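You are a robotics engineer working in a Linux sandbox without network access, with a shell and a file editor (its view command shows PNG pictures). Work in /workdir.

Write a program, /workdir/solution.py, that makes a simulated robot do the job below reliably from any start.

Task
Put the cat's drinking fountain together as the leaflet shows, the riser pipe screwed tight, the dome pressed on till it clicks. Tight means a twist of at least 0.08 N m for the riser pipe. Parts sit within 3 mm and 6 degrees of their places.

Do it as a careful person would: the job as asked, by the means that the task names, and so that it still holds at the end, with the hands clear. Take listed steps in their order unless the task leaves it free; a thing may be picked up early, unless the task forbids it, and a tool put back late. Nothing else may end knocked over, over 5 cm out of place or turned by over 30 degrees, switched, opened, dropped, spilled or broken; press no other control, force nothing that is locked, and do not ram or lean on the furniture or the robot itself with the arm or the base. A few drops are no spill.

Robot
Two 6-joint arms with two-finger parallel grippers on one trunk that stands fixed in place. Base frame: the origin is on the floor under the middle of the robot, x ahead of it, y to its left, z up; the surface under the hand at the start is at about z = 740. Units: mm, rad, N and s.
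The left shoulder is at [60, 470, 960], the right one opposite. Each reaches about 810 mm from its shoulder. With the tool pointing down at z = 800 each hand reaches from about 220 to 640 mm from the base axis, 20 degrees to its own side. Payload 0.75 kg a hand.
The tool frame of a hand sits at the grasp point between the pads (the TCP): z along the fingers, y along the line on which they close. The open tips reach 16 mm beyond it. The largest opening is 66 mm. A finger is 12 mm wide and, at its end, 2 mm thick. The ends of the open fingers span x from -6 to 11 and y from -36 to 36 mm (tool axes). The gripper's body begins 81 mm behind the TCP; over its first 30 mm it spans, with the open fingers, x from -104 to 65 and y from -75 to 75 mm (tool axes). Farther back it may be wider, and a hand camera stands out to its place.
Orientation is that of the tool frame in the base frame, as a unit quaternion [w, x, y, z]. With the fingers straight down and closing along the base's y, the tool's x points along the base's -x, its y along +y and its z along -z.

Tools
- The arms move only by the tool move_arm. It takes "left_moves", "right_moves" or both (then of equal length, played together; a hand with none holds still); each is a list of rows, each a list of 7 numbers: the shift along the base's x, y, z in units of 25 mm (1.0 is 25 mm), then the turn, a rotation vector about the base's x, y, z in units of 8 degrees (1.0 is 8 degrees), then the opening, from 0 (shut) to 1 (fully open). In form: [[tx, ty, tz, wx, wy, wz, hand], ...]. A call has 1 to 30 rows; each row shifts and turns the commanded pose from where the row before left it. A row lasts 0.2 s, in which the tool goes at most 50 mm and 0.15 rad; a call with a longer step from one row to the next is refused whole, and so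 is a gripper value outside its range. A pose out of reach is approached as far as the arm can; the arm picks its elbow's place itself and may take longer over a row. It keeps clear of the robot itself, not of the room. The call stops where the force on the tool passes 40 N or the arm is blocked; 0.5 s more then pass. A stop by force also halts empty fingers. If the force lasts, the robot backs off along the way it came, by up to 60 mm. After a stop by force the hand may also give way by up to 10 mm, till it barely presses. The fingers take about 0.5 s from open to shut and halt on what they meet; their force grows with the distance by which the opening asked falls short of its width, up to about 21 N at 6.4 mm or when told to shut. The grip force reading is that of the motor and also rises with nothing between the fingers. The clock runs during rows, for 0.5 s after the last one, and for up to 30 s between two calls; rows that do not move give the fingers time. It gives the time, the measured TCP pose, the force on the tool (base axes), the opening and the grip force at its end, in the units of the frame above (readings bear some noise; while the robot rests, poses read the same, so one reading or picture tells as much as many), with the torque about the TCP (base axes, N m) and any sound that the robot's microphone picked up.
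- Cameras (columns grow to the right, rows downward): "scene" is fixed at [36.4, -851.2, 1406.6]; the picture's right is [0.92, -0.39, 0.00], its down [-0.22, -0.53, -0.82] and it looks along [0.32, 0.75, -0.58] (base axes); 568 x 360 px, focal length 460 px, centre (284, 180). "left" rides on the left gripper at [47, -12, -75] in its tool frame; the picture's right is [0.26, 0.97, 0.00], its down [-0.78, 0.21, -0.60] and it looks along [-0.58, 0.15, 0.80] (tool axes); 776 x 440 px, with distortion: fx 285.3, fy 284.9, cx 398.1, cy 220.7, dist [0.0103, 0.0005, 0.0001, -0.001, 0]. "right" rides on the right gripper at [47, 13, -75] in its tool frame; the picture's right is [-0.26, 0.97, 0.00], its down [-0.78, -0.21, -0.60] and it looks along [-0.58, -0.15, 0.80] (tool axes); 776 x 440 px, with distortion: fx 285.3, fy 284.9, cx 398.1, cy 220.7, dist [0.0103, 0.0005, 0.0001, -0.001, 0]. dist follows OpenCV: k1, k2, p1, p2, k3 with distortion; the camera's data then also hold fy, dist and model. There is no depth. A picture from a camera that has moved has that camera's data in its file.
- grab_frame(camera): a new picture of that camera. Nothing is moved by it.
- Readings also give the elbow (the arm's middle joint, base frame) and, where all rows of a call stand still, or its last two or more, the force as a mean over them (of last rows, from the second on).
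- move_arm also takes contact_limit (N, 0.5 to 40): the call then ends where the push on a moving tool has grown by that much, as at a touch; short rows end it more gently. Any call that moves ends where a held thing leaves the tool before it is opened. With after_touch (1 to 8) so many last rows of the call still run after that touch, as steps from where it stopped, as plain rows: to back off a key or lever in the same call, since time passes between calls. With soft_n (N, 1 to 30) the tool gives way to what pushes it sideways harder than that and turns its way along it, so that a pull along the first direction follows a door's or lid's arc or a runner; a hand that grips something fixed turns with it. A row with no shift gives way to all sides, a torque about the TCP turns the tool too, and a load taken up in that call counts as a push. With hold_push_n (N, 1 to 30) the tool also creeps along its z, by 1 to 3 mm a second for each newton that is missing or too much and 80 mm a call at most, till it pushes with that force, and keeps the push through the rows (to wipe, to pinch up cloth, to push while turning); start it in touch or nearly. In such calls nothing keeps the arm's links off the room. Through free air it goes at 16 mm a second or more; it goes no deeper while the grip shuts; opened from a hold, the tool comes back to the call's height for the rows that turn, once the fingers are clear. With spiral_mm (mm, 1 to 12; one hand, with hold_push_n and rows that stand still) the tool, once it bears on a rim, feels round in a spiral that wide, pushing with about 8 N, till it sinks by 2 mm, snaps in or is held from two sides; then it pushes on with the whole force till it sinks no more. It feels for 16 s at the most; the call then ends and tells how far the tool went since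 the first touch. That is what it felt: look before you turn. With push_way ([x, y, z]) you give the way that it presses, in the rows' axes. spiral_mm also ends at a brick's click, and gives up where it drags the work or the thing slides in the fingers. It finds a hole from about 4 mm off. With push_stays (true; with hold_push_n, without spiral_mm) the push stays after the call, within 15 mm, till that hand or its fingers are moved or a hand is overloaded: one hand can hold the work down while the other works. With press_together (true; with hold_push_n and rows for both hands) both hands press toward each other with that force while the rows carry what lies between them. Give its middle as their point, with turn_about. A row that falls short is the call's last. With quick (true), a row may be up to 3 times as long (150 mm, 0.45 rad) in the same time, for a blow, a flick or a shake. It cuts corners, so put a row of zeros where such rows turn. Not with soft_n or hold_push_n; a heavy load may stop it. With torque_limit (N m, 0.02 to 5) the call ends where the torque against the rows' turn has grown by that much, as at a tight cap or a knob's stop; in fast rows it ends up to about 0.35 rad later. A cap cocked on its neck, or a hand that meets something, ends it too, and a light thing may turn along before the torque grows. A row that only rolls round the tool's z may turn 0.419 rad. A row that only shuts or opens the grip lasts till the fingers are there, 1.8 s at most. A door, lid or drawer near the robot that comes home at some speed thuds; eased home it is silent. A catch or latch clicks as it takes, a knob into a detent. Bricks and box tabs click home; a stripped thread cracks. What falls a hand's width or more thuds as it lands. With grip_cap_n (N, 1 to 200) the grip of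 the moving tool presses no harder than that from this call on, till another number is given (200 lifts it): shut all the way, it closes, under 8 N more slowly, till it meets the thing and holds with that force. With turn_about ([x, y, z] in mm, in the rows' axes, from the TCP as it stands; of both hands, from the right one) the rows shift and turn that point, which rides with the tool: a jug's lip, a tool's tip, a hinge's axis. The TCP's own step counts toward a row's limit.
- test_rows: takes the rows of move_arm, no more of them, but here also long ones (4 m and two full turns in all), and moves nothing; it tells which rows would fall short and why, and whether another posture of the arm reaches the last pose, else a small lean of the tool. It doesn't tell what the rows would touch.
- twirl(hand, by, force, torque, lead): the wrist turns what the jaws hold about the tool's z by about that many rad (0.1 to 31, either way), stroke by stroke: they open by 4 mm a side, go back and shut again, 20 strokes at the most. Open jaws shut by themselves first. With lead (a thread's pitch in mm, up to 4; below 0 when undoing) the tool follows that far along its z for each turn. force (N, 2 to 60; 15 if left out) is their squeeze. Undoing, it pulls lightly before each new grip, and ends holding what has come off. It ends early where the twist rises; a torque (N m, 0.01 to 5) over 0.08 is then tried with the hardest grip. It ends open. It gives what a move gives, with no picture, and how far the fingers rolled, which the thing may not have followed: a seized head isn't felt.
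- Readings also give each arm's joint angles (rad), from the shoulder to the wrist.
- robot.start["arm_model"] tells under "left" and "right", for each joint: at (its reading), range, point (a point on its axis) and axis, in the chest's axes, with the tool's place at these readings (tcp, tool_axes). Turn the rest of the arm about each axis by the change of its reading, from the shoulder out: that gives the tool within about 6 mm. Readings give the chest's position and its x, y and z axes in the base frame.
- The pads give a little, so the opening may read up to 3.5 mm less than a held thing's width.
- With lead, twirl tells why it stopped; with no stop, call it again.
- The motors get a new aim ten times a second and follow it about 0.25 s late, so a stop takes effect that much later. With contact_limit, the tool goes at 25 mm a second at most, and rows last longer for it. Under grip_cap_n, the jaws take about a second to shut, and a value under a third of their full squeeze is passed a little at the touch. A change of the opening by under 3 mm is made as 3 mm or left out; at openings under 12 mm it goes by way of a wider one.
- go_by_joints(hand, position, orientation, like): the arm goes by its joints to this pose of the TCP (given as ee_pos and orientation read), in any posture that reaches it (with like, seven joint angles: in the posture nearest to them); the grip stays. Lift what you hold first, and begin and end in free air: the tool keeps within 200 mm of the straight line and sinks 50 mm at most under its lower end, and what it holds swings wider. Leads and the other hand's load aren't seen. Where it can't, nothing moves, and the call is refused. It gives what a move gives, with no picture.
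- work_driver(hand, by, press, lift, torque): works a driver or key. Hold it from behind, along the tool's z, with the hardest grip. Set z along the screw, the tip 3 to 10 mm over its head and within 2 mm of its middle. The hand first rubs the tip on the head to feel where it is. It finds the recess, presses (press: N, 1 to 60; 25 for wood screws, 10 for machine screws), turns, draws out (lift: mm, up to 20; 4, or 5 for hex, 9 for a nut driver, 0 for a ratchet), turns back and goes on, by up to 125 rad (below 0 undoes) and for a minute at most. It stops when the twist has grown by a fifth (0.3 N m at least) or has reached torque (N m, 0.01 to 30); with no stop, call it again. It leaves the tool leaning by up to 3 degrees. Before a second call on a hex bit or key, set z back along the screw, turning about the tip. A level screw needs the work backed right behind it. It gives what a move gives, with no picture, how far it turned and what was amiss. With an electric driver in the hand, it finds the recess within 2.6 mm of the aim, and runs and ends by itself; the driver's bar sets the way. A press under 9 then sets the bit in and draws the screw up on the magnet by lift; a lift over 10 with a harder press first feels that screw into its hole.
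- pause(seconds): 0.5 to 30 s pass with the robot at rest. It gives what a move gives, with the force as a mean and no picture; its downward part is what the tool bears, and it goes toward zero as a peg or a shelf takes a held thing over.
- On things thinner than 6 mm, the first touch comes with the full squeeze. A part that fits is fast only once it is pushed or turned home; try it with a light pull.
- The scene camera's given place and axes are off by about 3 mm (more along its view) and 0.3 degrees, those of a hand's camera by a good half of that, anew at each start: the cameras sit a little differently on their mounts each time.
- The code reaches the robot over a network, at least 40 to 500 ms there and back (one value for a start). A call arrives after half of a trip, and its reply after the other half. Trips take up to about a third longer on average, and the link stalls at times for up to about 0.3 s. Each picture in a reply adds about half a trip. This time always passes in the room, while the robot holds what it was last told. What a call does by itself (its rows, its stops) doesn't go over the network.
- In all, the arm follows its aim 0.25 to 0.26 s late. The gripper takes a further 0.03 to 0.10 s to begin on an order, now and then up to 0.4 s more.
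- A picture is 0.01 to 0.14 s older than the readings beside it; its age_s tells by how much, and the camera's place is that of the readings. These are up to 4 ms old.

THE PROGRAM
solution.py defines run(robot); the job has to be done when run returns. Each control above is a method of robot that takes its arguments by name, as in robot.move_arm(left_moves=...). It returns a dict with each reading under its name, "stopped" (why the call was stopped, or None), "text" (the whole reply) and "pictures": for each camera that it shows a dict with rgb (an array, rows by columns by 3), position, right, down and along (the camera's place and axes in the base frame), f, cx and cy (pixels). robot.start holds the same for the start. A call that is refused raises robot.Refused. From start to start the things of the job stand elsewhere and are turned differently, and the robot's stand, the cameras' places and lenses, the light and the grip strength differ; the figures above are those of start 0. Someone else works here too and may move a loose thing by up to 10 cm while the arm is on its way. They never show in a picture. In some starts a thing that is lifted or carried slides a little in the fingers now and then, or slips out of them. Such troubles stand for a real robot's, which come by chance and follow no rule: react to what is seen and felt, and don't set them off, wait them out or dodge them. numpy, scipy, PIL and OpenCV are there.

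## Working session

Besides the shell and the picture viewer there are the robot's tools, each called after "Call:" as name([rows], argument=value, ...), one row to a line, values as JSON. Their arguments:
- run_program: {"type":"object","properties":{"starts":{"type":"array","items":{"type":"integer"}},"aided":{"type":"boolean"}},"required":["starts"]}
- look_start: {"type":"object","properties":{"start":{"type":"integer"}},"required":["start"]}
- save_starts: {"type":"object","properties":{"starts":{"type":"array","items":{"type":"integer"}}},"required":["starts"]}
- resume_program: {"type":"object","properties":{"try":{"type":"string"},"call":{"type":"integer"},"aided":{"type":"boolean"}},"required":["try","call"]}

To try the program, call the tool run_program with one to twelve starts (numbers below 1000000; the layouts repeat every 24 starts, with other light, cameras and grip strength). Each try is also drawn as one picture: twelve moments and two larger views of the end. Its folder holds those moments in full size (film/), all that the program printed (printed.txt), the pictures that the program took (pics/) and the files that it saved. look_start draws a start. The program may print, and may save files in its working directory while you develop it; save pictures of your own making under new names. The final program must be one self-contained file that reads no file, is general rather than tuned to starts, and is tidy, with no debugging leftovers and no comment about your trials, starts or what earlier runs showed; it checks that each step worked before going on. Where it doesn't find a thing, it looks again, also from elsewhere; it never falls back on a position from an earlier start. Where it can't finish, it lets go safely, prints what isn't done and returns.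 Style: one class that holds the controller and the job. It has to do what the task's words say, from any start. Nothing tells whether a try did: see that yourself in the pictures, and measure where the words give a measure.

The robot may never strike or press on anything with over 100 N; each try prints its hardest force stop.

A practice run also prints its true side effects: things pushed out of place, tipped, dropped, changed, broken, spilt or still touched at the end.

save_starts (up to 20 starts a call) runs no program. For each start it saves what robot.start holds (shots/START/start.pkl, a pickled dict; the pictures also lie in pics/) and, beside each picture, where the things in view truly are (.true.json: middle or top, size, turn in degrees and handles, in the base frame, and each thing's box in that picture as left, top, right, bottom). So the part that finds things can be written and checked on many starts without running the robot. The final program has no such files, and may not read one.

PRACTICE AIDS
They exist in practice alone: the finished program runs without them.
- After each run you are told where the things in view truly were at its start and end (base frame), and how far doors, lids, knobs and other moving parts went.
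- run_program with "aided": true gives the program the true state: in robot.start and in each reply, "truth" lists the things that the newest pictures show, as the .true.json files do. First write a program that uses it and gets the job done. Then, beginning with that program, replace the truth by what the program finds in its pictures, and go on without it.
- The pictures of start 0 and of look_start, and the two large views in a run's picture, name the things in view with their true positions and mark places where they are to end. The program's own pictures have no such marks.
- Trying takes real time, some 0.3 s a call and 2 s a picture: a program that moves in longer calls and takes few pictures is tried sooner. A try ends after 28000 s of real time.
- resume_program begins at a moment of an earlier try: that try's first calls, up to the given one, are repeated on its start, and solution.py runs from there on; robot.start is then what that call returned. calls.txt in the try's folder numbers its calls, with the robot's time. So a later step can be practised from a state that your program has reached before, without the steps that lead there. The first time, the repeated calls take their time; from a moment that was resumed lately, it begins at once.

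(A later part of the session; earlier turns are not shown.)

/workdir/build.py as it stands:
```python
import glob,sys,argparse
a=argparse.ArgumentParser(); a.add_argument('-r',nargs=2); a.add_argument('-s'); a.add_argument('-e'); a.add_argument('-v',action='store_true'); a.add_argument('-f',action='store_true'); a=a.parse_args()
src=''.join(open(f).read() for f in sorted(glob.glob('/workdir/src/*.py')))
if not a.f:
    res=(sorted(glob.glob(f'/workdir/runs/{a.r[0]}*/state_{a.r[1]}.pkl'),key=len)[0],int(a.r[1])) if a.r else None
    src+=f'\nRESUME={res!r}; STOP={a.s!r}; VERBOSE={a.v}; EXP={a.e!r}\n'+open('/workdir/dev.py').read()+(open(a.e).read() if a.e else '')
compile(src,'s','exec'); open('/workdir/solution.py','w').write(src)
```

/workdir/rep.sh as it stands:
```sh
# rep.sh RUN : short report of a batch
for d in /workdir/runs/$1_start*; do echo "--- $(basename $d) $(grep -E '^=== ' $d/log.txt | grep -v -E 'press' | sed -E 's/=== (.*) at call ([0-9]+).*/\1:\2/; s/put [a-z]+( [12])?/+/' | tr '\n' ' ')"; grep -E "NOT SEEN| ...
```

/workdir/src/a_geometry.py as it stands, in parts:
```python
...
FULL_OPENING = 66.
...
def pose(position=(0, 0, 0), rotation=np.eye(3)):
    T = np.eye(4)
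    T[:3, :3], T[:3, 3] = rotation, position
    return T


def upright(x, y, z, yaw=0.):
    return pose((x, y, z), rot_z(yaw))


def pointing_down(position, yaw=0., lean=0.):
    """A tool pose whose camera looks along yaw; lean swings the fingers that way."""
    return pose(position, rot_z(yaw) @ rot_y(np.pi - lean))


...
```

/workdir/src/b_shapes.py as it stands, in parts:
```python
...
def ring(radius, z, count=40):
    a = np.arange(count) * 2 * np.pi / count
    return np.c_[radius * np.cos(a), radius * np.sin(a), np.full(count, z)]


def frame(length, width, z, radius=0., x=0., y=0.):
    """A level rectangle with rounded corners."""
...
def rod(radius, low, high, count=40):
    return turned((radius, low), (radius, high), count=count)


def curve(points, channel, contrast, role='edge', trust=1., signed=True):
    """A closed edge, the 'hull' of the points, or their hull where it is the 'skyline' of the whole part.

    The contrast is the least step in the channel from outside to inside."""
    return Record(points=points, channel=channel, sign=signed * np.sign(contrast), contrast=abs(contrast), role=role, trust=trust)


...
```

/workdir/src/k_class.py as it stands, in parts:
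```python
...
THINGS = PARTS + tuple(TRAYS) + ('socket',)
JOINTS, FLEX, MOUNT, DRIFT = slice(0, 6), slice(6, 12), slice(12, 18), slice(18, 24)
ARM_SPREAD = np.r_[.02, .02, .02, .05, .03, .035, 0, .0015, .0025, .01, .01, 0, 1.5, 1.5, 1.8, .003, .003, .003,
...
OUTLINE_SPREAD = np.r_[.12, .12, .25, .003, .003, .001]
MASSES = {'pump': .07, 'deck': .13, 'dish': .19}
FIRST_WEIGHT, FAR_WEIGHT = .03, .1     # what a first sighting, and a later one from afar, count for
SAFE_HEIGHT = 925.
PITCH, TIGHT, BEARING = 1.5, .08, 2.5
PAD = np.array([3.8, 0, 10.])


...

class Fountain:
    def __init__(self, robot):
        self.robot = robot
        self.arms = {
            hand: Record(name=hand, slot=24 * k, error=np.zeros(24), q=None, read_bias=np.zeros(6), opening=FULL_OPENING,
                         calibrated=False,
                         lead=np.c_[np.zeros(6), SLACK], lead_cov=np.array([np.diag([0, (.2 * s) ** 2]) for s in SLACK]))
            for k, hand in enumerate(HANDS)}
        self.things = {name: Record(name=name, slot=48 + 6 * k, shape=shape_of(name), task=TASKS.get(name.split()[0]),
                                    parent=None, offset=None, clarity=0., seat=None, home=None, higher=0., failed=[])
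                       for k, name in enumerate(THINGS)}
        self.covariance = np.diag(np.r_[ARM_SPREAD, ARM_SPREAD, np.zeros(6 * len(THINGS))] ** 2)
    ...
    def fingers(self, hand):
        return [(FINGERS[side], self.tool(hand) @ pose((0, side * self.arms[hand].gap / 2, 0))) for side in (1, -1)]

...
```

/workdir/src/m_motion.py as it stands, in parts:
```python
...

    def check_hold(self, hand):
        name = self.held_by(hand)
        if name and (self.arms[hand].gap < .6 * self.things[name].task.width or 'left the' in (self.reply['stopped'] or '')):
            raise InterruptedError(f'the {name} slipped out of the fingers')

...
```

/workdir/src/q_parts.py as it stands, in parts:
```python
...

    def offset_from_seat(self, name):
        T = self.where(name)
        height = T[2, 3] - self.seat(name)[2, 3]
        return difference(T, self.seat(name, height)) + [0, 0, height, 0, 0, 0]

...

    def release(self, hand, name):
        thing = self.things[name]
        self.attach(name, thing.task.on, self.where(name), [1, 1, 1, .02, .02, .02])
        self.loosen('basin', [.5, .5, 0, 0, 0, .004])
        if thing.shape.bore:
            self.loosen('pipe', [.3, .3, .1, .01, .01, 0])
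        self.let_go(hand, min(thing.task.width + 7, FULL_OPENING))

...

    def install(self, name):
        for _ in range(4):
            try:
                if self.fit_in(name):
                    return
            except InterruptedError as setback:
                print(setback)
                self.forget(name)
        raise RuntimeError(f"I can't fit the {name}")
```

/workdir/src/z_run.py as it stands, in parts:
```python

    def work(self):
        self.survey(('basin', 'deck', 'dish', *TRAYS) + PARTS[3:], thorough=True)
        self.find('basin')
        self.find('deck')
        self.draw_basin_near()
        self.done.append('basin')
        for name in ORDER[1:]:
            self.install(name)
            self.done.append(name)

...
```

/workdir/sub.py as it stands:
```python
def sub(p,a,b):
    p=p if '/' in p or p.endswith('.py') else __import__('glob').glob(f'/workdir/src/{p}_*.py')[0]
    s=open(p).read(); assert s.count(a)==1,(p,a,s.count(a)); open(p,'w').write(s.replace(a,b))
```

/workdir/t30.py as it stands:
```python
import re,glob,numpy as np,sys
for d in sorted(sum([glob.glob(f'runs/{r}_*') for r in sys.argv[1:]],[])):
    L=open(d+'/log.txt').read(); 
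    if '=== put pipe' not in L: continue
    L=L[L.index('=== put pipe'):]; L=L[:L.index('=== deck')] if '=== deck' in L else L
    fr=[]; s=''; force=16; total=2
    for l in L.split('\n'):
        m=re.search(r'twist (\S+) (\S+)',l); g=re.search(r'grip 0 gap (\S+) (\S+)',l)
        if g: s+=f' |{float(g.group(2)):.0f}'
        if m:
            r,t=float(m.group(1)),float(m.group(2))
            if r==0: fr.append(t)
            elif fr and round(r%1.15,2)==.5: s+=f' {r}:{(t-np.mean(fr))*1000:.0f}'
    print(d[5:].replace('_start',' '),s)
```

```bash
cd /workdir; bash rep.sh 048 | cut -c1-220 | head -70; OMP_NUM_THREADS=1 python audit.py 048; python t30.py 048
```

```text
--- 048_start100 basin:18 pump:30 +:44 foam 1:59 +:69 foam 2:83 +:94 pipe:110 +:122 deck:211 +:224 filter 1:248 +:257 filter 2:272 +:281 dish:297 +:311 spacer:341 +:351 saucer:371 +:380 dome:398 +:408 end:435 
The fountain is put together.
--- 048_start101 basin:18 pump:31 +:44 foam 1:58 +:71 foam 2:87 +:96 pipe:113 +:125 deck:201 +:215 filter 1:237 +:248 filter 2:265 +:277 dish:293 +:307 spacer:331 +:340 saucer:360 +:369 dome:387 +:398 end:424 
The fountain is put together.
--- 048_start102 basin:18 pump:33 +:50 foam 1:65 +:78 foam 2:94 +:105 pipe:121 +:134 deck:228 +:242 filter 1:269 +:280 filter 2:295 +:304 dish:320 +:332 spacer:356 +:367 saucer:387 +:396 dome:414 +:424 end:449 
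   [37] NOT SEEN pump
The fountain is put together.
--- 048_start103 basin:18 pump:43 +:57 foam 1:71 +:86 foam 2:103 +:113 pipe:127 +:141 deck:223 +:237 filter 1:261 +:270 filter 2:287 +:298 dish:314 +:326 spacer:352 +:363 saucer:384 +:394 dome:414 +:423 end:447 
The fountain is put together.
--- 048_start104 basin:18 pump:32 +:46 foam 1:62 +:71 foam 2:88 +:100 pipe:116 +:129 deck:200 +:212 filter 1:238 +:250 filter 2:265 +:275 dish:291 +:304 spacer:332 +:341 saucer:365 +:375 dome:393 +:402 end:426 
   [29] move_arm None ["right hand out of reach, approached as far as the arm can: row 1 (row 1: the arm can't take that pose from this posture; short by 0.0 mm and 0.052
The fountain is put together.
--- 048_start105 basin:31 pump:57 +:74 foam 1:88 +:97 foam 2:111 +:124 pipe:140 +:153 deck:222 +:234 filter 1:258 +:268 filter 2:285 +:297 dish:311 +:323 spacer:345 +:355 saucer:374 +:385 dome:407 +:418 end:446 
   [54] move_arm None ["left hand out of reach, approached as far as the arm can: row 1 (row 1: the arm can't take that pose from this posture; short by 0.0 mm and 0.052 
   [61] NOT SEEN pump
The fountain is put together.
--- 048_start106 basin:21 pump:48 +:59 foam 1:74 +:83 foam 2:97 +:110 pipe:125 +:138 deck:219 +:232 filter 1:256 +:267 filter 2:284 +:294 dish:311 +:325 spacer:349 +:358 saucer:377 +:391 dome:410 +:420 end:450 
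   [379] NOT SEEN saucer
The fountain is put together.
--- 048_start107 basin:18 pump:31 +:43 foam 1:59 +:69 foam 2:84 +:95 pipe:110 +:122 deck:208 +:220 filter 1:249 +:260 filter 2:277 +:288 dish:304 +:318 spacer:342 +:352 saucer:374 +:383 dome:403 +:414 end:439 
The fountain is put together.
--- 048_start108 basin:18 pump:31 +:43 foam 1:59 +:72 foam 2:88 +:99 pipe:114 +:128 deck:216 +:228 filter 1:258 +:267 filter 2:284 +:294 dish:308 +:321 spacer:351 +:360 saucer:389 +:398 dome:419 +:430 end:458 
The fountain is put together.
--- 048_start109 basin:18 pump:32 +:43 foam 1:58 +:67 foam 2:82 +:92 pipe:108 +:120 deck:222 +:236 filter 1:258 +:268 filter 2:283 +:293 dish:318 +:332 spacer:359 +:368 saucer:387 +:396 dome:418 +:429 end:468 
The fountain is put together.
--- 048_start98 basin:18 pump:33 +:44 foam 1:58 +:68 foam 2:82 +:103 pipe:119 +:132 deck:212 +:225 filter 1:249 +:259 filter 2:273 +:283 dish:299 +:313 spacer:337 +:346 saucer:370 +:379 dome:397 +:406 end:429 
The fountain is put together.
--- 048_start99 basin:31 pump:57 +:68 +:83 foam 1:98 +:107 foam 2:121 +:130 pipe:146 +:158 deck:242 +:254 filter 1:278 +:288 filter 2:305 +:314 dish:329 +:343 spacer:367 +:376 saucer:394 +:403 dome:422 +:432 end:458 
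   [69] move_arm stopped in row 5 (left hand): the held thing left the tool; the commanded pose is now the measured one ['stopped in row 5 (left hand): the held thing lef
the pump slipped out of the fingers
The fountain is put together.
048_start100 11 
048_start101 11 
048_start102 11 
048_start103 11 
048_start104 11 
048_start105 11 
048_start106 11 
048_start107 11 
048_start108 11 
048_start109 11 
048_start98 11 
048_start99 11 
048 100  |14 3.95:63 |14 |14 2.8:55 5.1:179 |16 1.65:172
048 101  |15 2.8:41 |14 |14 5.1:145 |16 1.65:162
048 102  |14 5.1:33 |14 2.8:50 |13 5.1:99 |16 1.65:132 |20 1.65:169
048 103  |15 3.95:73 |14 5.1:91 |18 3.95:111 |20 1.65:158
048 104  |14 |16 |14 5.1:116 |16 1.65:110
048 105  |14 |14 |14 5.1:122 |16 1.65:131
048 106  |14 |13 |16 5.1:171 |16 1.65:139
048 107  |14 |14 |14 5.1:120 |18 1.65:152
048 108  |15 |15 5.1:52 |15 3.95:89 |16 1.65:148 |20 1.65:154
048 109  |14 1.65:97 |16 1.65:76 2.8:62 |16 |16 1.65:37 3.95:134 |19 1.65:157
048 98  |15 |16 |15 |14 2.8:112 |16 1.65:122
048 99  |16 |14 1.65:60 |16 5.1:134 |16 1.65:134
```

```bash
cd /workdir; for x in "102 37" "105 61" "106 379"; do set -- $x; echo "--$1"; grep -B3 -A9 "\[$2\] NOT SEEN" runs/048_start$1/log.txt | cut -c1-170; done; grep -B6 -A16 "slipped out" runs/048_start99/log.txt | cut -c1-190
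```

```text
--102
   plan pump left cost 24 lean 0.0 seat [0. 0. 6.] 0.0 room 18.4 7.0
   [36] left at [488.4 173.4 820.9] miss [ 1.1 -0.   0.1  0.  -0.5  0.3] gap 65.9 F [0.6, -0.9, 2.5] t 91.1 
   [37] left saw basin:28/0.50 deck:227/0.96 foam 2:33/1.00 S 3 cam [-0.1 -0.6 -0.4  0.1 -0.  -0.1]
   [37] NOT SEEN pump
   [38] left at [486.1 173.4 945.8] miss [-1.1 -0.2 -0.3  0.  -0.1 -0. ] gap 65.9 F [-1.5, 0.6, -3.0] t 94.1 
   [39] left saw deck:237/1.00 foam 2:28/0.96 S 5 cam [-0.1  0.1 -0.8  0.  -0.1  0. ]
   [40] left at [ 299.7  268.8 1001.2] miss [-0.1 -1.2  1.1  0.   0.4 -0.2] gap 65.9 F [5.5, -2.9, 0.9] t 97.8 
   [41] left saw basin:20/0.75 deck:301/0.96 filter 1:94/0.91 filter 2:97/0.91 foam 2:22/1.00 S 2 cam [-0.1  0.  -0.6  0.1  0.1  0. ]
   [41] left saw pump:43/0.84 S 0 cam [-0.  0. -0. -0. -0.  0.]
   plan pump left cost 22 lean 0.0 seat [0. 0. 6.] 0.0 room 17.0 7.0
   [42] left at [438.3 214.  820.6] miss [-1.  -0.1 -0.5 -0.1  0.1 -0.3] gap 65.9 F [0.4, -1.5, 2.1] t 102.6 
   [43] left saw basin:51/0.67 deck:117/0.99 filter 2:116/1.00 foam 1:25/1.00 foam 2:51/1.00 pump:144/0.98 S 4 cam [-0.4 -0.1 -0.3 -0.  -0.  -0.1]
   [44] left at [439.7 214.4 789.3] miss [ 0.1  0.1 -0.9  0.2 -0.2 -0.2] gap 52.1 F [-1.1, 1.0, 1.8] t 104.9 
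--105
   plan pump left cost 21 lean 0.0 seat [0. 0. 6.] 3.14 room 18.4 7.0
   [60] left at [488.4 123.  821.8] miss [ 0.4  3.2  0.9 -0.1 -0.2  0.5] gap 65.9 F [-0.9, 1.1, 1.9] t 153.2 
   [61] left saw deck:235/0.96 foam 1:31/1.00 S 6 cam [-0.5 -0.7 -0.9 -0.   0.1  0. ]
   [61] NOT SEEN pump
   [62] left at [486.  123.5 940.9] miss [ 0.9  1.4 -5.4  0.5  0.7  0.2] gap 65.9 F [-0.6, 0.5, -3.4] t 156.6 
   [63] left saw basin:74/0.73 deck:250/1.00 foam 1:29/0.93 S 1 cam [ 0.1 -0.  -0.4  0.   0.   0. ]
   [64] left at [ 300.7  271.1 1001. ] miss [ 0.5  0.8  0.7 -0.1  0.1 -0.3] gap 65.9 F [4.9, -3.4, 0.5] t 160.7 
   [65] left saw basin:50/0.72 deck:299/0.95 filter 1:93/0.98 filter 2:97/0.92 S 3 cam [ 0.4  0.  -0.2  0.1  0.  -0. ]
   [65] left saw pump:43/0.95 S 0 cam [-0.  0. -0. -0. -0.  0.]
   plan pump left cost 18 lean 0.0 seat [0. 0. 6.] 3.14 room 9.0 7.0
   [66] left at [427.8 168.4 821.5] miss [ 0.3  0.3  0.4  0.  -0.   0.3] gap 65.9 F [0.6, -0.2, 2.1] t 165.8 
   [67] left saw deck:115/0.98 filter 1:151/0.97 foam 1:50/1.00 foam 2:29/1.00 pump:145/0.97 S 5 cam [-0.5 -0.4 -0.1 -0.   0.1 -0.1]
   [68] left at [428.3 167.2 790.1] miss [-0.  -0.8  0.   0.3  0.3 -0.3] gap 51.8 F [1.7, -0.4, 2.1] t 168.8 
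--106
   plan saucer right cost 15 lean 0.0 seat [ 0.  0. 22.] 0.0 room 25.7 7.9
   [378] right at [ 450.9 -293.2  814.4] miss [ 0.4  1.   1.1  0.1 -0.1  0.4] gap 66.0 F [0.6, 0.8, 2.8] t 817.9 
   [379] right saw dome:25/0.76 S 0 cam [ 0.1  0.  -0.1  0.   0.   0. ]
   [379] NOT SEEN saucer
   [380] right at [ 449.7 -294.8  938.1] miss [-0.8 -0.5 -0.5 -0.2 -0.2  0.1] gap 66.0 F [-0.3, 0.2, -2.8] t 821.5 
   [381] right saw dome:39/0.74 S 0 cam [-0.1  0.  -0.1  0.   0.  -0. ]
   [381] right saw saucer:95/1.00 S 0 cam [-0.1 -0.1 -0.3  0.   0.  -0. ]
   plan saucer right cost 15 lean 0.0 seat [ 0.  0. 22.] 0.0 room 33.7 7.9
   [382] right at [ 480.8 -375.9  812.4] miss [-1.6  1.2 -0.6 -0.1  0.  -0.1] gap 66.0 F [1.0, 0.9, 2.0] t 826.7 
   [383] right saw saucer:190/0.95 dome:49/0.76 S 3 cam [-0.1 -0.1 -0.4 -0.1 -0.   0. ]
   [384] right at [ 481.4 -377.2  781.5] miss [-0.6 -0.1 -0.8 -0.   0.1 -0.4] gap 42.9 F [-0.7, 0.2, 2.7] t 829.2 
   [385] right saw saucer:199/0.84 dome:52/0.87 S 3 cam [ 0.4  0.3 -0.  -0.1 -0.   0. ]
   [386] right at [ 483.9 -377.   768.6] miss [ 2.   0.2  0.3  0.1 -0.5 -0.1] gap 42.9 F [0.8, 0.8, 3.1] t 831.8 
   [67] left at [496.7 121.3 822.8] miss [ 1.  -0.4 -4.5  0.1  0.1  0. ] gap 35.1 F [-0.1, 0.0, -5.0] t 144.2 
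   [68] left saw deck:256/0.98 foam 2:51/0.98 pump:166/0.98 S 9 cam [-0.6  0.3 -0.9  0.   0.  -0. ]
      truth basin [303.0, 4.0, 771.0] [740.0, 802.0] -88.0 0 err [-0.8  0.7 -0. ] 0.1
      truth pump [496.0, 124.0, 812.0] [791.0, 832.0] -77.0 0 err [-0.2  0.4  0.1] -0.1
=== put pump at call 68, t 144.2
   [69] move_arm stopped in row 5 (left hand): the held thing left the tool; the commanded pose is now the measured one ['stopped in row 5 (left hand): the held thing left the tool; the comm
the pump slipped out of the fingers
   [70] left at [ 300.6  271.1 1000.2] miss [ 0.3  1.1  0.2 -0.2  0.1 -0.1] gap 65.8 F [4.4, -3.5, 0.5] t 150.3 
   [71] left saw basin:49/0.80 deck:299/0.95 filter 1:97/0.91 filter 2:97/0.91 S 7 cam [ 0.5 -0.6 -0.3 -0.   0.  -0.2]
   [71] left saw pump:36/0.94 S 0 cam [-0.  0. -0. -0. -0.  0.]
   plan pump left cost 23 lean 0.0 seat [0. 0. 6.] 0.0 room 11.7 7.0
   [72] left at [302.9   2.5 900.6] miss [ 0.6  1.5 -2.5  0.1  0.2  0.6] gap 65.8 F [0.4, 0.1, 1.9] t 154.6 
   [73] left saw basin:300/0.86 saucer:52/0.96 S 1 cam [-0.1 -0.1  0.3  0.1  0.  -0. ]
   plan pump left cost 23 lean 0.0 seat [0. 0. 6.] 0.0 room 11.7 7.0
   [74] left at [500.2 123.8 819.7] miss [-2.1 -2.7 -1.2  0.1  0.1 -0.7] gap 65.8 F [0.6, -0.6, 1.9] t 159.1 
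   [75] left saw deck:250/0.94 foam 1:20/1.00 foam 2:26/1.00 pump:140/0.95 S 3 cam [-0.5  0.1 -0.   0.   0.   0. ]
   [76] left at [502.4 125.9 789.3] miss [-0.2  0.  -0.7  0.  -0.1 -0.2] gap 52.0 F [0.2, -0.6, 2.6] t 161.1 
   [77] left saw deck:196/0.89 foam 1:24/1.00 foam 2:23/1.00 pump:182/0.95 S 2 cam [ 0.  -0.   0.1  0.   0.  -0. ]
   [78] left at [502.2 126.9 774.1] miss [-0.4  0.9 -2.   0.3  0.1 -0.1] gap 52.0 F [-1.4, 0.8, 2.0] t 163.2 
   [79] left at [502.5 125.1 776. ] miss [ 0.  -0.9 -0.  -0.2 -0.   0.1] gap 52.0 F [7.6, -6.1, -2.5] t 164.6 
   [80] left grip 0 gap 35.1 32.9
   [81] left at [502.7 125.9 798. ] miss [-0.6  0.6 -3.   0.1  0.1  0. ] gap 35.1 F [-0.7, 0.2, -4.6] t 167.6 
   [82] left at [501.9 126.5 825.1] miss [-0.8  0.6 -2.9  0.1  0.2  0.1] gap 35.1 F [-0.2, -0.6, -3.9] t 169.3 
```

View /workdir/start0/pics/000_scene.png

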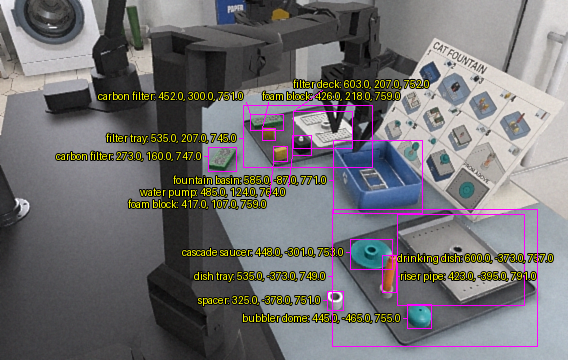

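```bash
cd /workdir; python build.py -f; wc solution.py; awk 'length>130' solution.py | wc -l; awk '{ if (length>m) m=length } END {print m}' solution.py; python -m pyflakes solution.py 2>&1 | head; grep -n "open(\|pickle\|truth\|time\.\|print(" solution.py
```

```text
 1558 10008 82522 solution.py
8
137
python3.13: No module named pyflakes
1521:                print(setback)
1545:                print(trouble)
1551:            print(trouble)
1554:        print('Not done: ' + ', '.join(undone) if undone else 'The fountain is put together.')
```

```bash
cd /workdir; cat > lint.py <<'E'
import ast,collections,re
s=open('solution.py').read(); t=ast.parse(s)
uses=collections.Counter()
for n in ast.walk(t):
    if isinstance(n,ast.Name) and isinstance(n.ctx,ast.Load): uses[n.id]+=1
    if isinstance(n,ast.Attribute) and isinstance(n.ctx,ast.Load): uses[n.attr]+=1
for n in ast.walk(t):
    if isinstance(n,ast.FunctionDef):
        if not uses[n.name] and n.name not in('run','__init__'): print('unused def',n.name)
        loads={m.id for m in ast.walk(n) if isinstance(m,ast.Name) and isinstance(m.ctx,ast.Load)}
        for a in n.args.args:
            if a.arg not in loads: print('unused arg',n.name,a.arg)
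        for m in ast.walk(n):
            if isinstance(m,ast.Name) and isinstance(m.ctx,ast.Store) and m.id not in loads and m.id!='_': print('unused var',n.name,m.id)
        if n.end_lineno-n.lineno>34: print('long',n.name,n.end_lineno-n.lineno)
    if isinstance(n,ast.Call) and getattr(n.func,'id','')=='Record':
        for k in n.keywords:
            if k.arg and not uses[k.arg]: print('unused field',k.arg)
for n in t.body:
    if isinstance(n,ast.Assign):
        for m in ast.walk(n.targets[0]):
            if isinstance(m,ast.Name) and not uses[m.id]: print('unused const',m.id)
L=s.split('\n')
for i,l in enumerate(L):
    if len(l)>130: print(i+1,len(l),l.strip()[:150])
    if l.startswith('    ') and i>2 and not L[i-1] and not L[i-2]: print('double blank',i+1)
print([l.strip() for l in L if '#' in l and '----' not in l])
E
python lint.py; grep -n "def \|\"\"\"" solution.py | awk '/def /{d=$0; getline n; if (n !~ /"""/) print d}' | wc -l
```

```text
long make_shapes 52
long fit 35
251 131 pipe = [curve(rod(8, 0, 83.8), 'orange', 5, 'skyline'), curve(spigot, 'orange', 6, 'skyline'), curve(ring(2.7, 95), 'red', -9)]
273 137 [block(189, 139, 0, 4.6, 8), rod(14.9, 0, 17, 20), *[wall for s in both for wall in walls(46.4, 91.2, 0, 8.8, 2.5, 55 * s)]],
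280 131 glints(frame(200.2, 150.2, 16.2), frame(195.7, 145.7, 16.2), frame(184.3, 134.2, 9.1), ring(8.65, 26), ring(14.8, 26)),
283 135 plain=[curve(frame(200, 150, 16.2), 'light', 6), curve(ring(8.5, 26), 'light', -10), curve(ring(14.7, 26), 'light', 2.5)]),
555 131 scores.append(Record(count=len(points), share=((np.abs(miss) < 1.2) & (weights > .2)).sum() / max(len(points), 1)))
617 131 """A fit that is met by sight alone and passed at that depth; a part that catches is drawn back and tried aside by the play."""
1099 132 (450, 400, 930, 0, -.1, FULL_OPENING), (430, 180, 930, .4, -.1, FULL_OPENING), (260, 60, 960, 1, -.2, FULL_OPENING)]
1183 136 grip = upright(0, 0, 0, wall * np.pi / 2) @ pointing_down((along, 98.7 if wall % 2 else 73.7, 54), sense, lean) @ pose(-PAD)
double blank 1526
['SAG = np.array([0, 2.3, 1.8, 7, 7, 0]) / 1000               # rad per N m of weight', 'COMPLIANCE = np.array([9, 9.5, 10, 7, 25, 73]) / 1000       # rad per N m in the force readings', 'SLACK = np.array([4.5, 12, 9, 2.7, 2.4, 6.5]) / 1000        # lead of the command at which a joint slips', 'SCATTER = np.array([2.5, 3, 5, 3, 4, 4]) / 1000             # how far from its aim a joint comes to rest', 'FIRST_WEIGHT, FAR_WEIGHT = .03, .1     # what a first sighting, and a later one from afar, count for']
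35
```

```bash
cd /workdir; cat > ed.py <<'E'
from sub import sub
sub('b',"""    pipe = [curve(rod(8, 0, 83.8), 'orange', 5, 'skyline'), curve(spigot, 'orange', 6, 'skyline'), curve(ring(2.7, 95), 'red', -9)]
""","""    pipe = [curve(rod(8, 0, 83.8), 'orange', 5, 'skyline'), curve(spigot, 'orange', 6, 'skyline'),
            curve(ring(2.7, 95), 'red', -9)]
""")
sub('b',"""rod(14.9, 0, 17, 20), *[wall for s""","""rod(14.9, 0, 17, 20),
             *[wall for s""")
sub('b',"""frame(184.3, 134.2, 9.1), ring(8.65, 26)""","""frame(184.3, 134.2, 9.1),
                   ring(8.65, 26)""")
sub('b',"""curve(ring(8.5, 26), 'light', -10), curve(ring(14.7""","""curve(ring(8.5, 26), 'light', -10),
                   curve(ring(14.7""")
sub('c',"""                scores.append(Record(count=len(points), share=((np.abs(miss) < 1.2) & (weights > .2)).sum() / max(len(points), 1)))
""","""                met = (np.abs(miss) < 1.2) & (weights > .2)
                scores.append(Record(count=len(points), share=met.sum() / max(len(points), 1)))
""")
sub('k',"A fit that is met by sight alone and passed at that depth; a part that catches is drawn back and tried aside by the play.","A fit that is met by sight and passed at that depth; a part that catches is drawn back and tried aside by the play.")
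sub('p',"""(430, 180, 930, .4, -.1, FULL_OPENING), (260, 60""","""(430, 180, 930, .4, -.1, FULL_OPENING),
                (260, 60""")
sub('p',"""            grip = upright(0, 0, 0, wall * np.pi / 2) @ pointing_down((along, 98.7 if wall % 2 else 73.7, 54), sense, lean) @ pose(-PAD)
""","""            pads = pointing_down((along, 98.7 if wall % 2 else 73.7, 54), sense, lean)
            grip = upright(0, 0, 0, wall * np.pi / 2) @ pads @ pose(-PAD)
""")
sub('z',"""

    def work(self):
""","""
    # --------------------------------------------------------------------------------------- whole job

    def work(self):
        \"\"\"Finds the parts, draws the basin near and fits the parts in the leaflet's order.\"\"\"
""") if open('src/z_run.py').read().startswith('\n\n') else print('z head',repr(open('src/z_run.py').read()[:40]), repr(open('src/q_parts.py').read()[-80:]))
sub('k',"""class Fountain:
""","""class Fountain:
    \"\"\"The belief about arms and parts, the arms' control, and the job's steps.\"\"\"

""")
sub('k',"""JOINTS, FLEX, MOUNT, DRIFT = slice""","""
# An arm's error: joint offsets, their give under load, the camera's mount, and a rest that depends on the posture.
JOINTS, FLEX, MOUNT, DRIFT = slice""")
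sub('k',"""MASSES = {'pump': .07, 'deck': .13, 'dish': .19}
FIRST_WEIGHT, FAR_WEIGHT = .03, .1     # what a first sighting, and a later one from afar, count for
SAFE_HEIGHT = 925.
PITCH, TIGHT, BEARING = 1.5, .08, 2.5
PAD = np.array([3.8, 0, 10.])
""","""FIRST_WEIGHT, FAR_WEIGHT = .03, .1      # what a first sighting, and a later one from afar, count for

MASSES = {'pump': .07, 'deck': .13, 'dish': .19}
SAFE_HEIGHT = 925.
PITCH, TIGHT, BEARING = 1.5, .08, 2.5   # the pipe's thread in mm, its least twist in N m, the push on it in N
PAD = np.array([3.8, 0, 10.])           # where the fingers grip, in the tool's axes
""")
sub('q',"""    def release(self, hand, name):
""","""    def release(self, hand, name):
        \"\"\"Leaves a part on what bears it.\"\"\"
""")
sub('q',"""    def install(self, name):
""","""    def install(self, name):
        \"\"\"Goes at a part till it is fitted; one that slips or is out of reach is sought anew.\"\"\"
""")
sub('q',"""    def offset_from_seat(self, name):
""","""    def offset_from_seat(self, name):
        \"\"\"The twist from a part's seat to where it is.\"\"\"
""")
sub('m',"""    def check_hold(self, hand):
""","""    def check_hold(self, hand):
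        \"\"\"Breaks off the step if the held part has left the fingers.\"\"\"
""")
E
python ed.py; head -5 src/z_run.py; tail -3 src/q_parts.py
```

```text
z head '\n    def work(self):\n        self.survey' '       self.forget(name)\n        raise RuntimeError(f"I can\'t fit the {name}")\n\n'

    def work(self):
        self.survey(('basin', 'deck', 'dish', *TRAYS) + PARTS[3:], thorough=True)
        self.find('basin')
        self.find('deck')
                self.forget(name)
        raise RuntimeError(f"I can't fit the {name}")
```

```bash
cd /workdir; cat > ed.py <<'E'
from sub import sub
sub('z',"""
    def work(self):
""","""    # --------------------------------------------------------------------------------------- whole job

    def work(self):
        \"\"\"Finds the parts, draws the basin near and fits the parts in the leaflet's order.\"\"\"
""")
E
python ed.py; python build.py -f; python lint.py; sed -n '/^class Fountain/,/def weight/p;/whole job/,$p' solution.py; cp solution.py old/final_1.py; md5sum solution.py
```

```text
long make_shapes 56
long fit 36
['SAG = np.array([0, 2.3, 1.8, 7, 7, 0]) / 1000               # rad per N m of weight', 'COMPLIANCE = np.array([9, 9.5, 10, 7, 25, 73]) / 1000       # rad per N m in the force readings', 'SLACK = np.array([4.5, 12, 9, 2.7, 2.4, 6.5]) / 1000        # lead of the command at which a joint slips', 'SCATTER = np.array([2.5, 3, 5, 3, 4, 4]) / 1000             # how far from its aim a joint comes to rest', "# An arm's error: joint offsets, their give under load, the camera's mount, and a rest that depends on the posture.", 'FIRST_WEIGHT, FAR_WEIGHT = .03, .1      # what a first sighting, and a later one from afar, count for', "PITCH, TIGHT, BEARING = 1.5, .08, 2.5   # the pipe's thread in mm, its least twist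 in N m, the push on it in N", "PAD = np.array([3.8, 0, 10.])           # where the fingers grip, in the tool's axes"]
class Fountain:
    """The belief about arms and parts, the arms' control, and the job's steps."""

    def __init__(self, robot):
        self.robot = robot
        self.arms = {
            hand: Record(name=hand, slot=24 * k, error=np.zeros(24), q=None, read_bias=np.zeros(6), opening=FULL_OPENING,
                         calibrated=False,
                         lead=np.c_[np.zeros(6), SLACK], lead_cov=np.array([np.diag([0, (.2 * s) ** 2]) for s in SLACK]))
            for k, hand in enumerate(HANDS)}
        self.things = {name: Record(name=name, slot=48 + 6 * k, shape=shape_of(name), task=TASKS.get(name.split()[0]),
                                    parent=None, offset=None, clarity=0., seat=None, home=None, higher=0., failed=[])
                       for k, name in enumerate(THINGS)}
        self.covariance = np.diag(np.r_[ARM_SPREAD, ARM_SPREAD, np.zeros(6 * len(THINGS))] ** 2)
        self.done, self.seen, self.clicked, self.witness = [], {}, False, None
        self.take_readings(robot.start)
        for hand, arm in self.arms.items():
            arm.mount = inverse(forward(hand, arm.q)) @ make_view(robot.start['pictures'][hand]).pose
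            self.find_aim(hand)

    # ------------------------------------------------------------------------------------------ belief

    def weight(self, hand, q):
    # --------------------------------------------------------------------------------------- whole job

    def work(self):
        """Finds the parts, draws the basin near and fits the parts in the leaflet's order."""
        self.survey(('basin', 'deck', 'dish', *TRAYS) + PARTS[3:], thorough=True)
        self.find('basin')
        self.find('deck')
        self.draw_basin_near()
        self.done.append('basin')
        for name in ORDER[1:]:
            self.install(name)
            self.done.append(name)

    def clear_hands(self):
        """Sets down what is still held and lifts the open hands away from the work."""
        for hand in HANDS:
            try:
                if self.held_by(hand):
                    self.put_back(hand, self.held_by(hand))
                self.grip(hand, FULL_OPENING)
                self.park(hand)
            except (InterruptedError, self.robot.Refused) as trouble:
                print(trouble)

    def run(self):
        try:
            self.work()
        except Exception as trouble:
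            print(trouble)
        self.clear_hands()
        undone = [name for name in ORDER if name not in self.done]
        print('Not done: ' + ', '.join(undone) if undone else 'The fountain is put together.')


def run(robot):
    Fountain(robot).run()
32652b2dd8c81457d6f5e942ba65abef  solution.py
```

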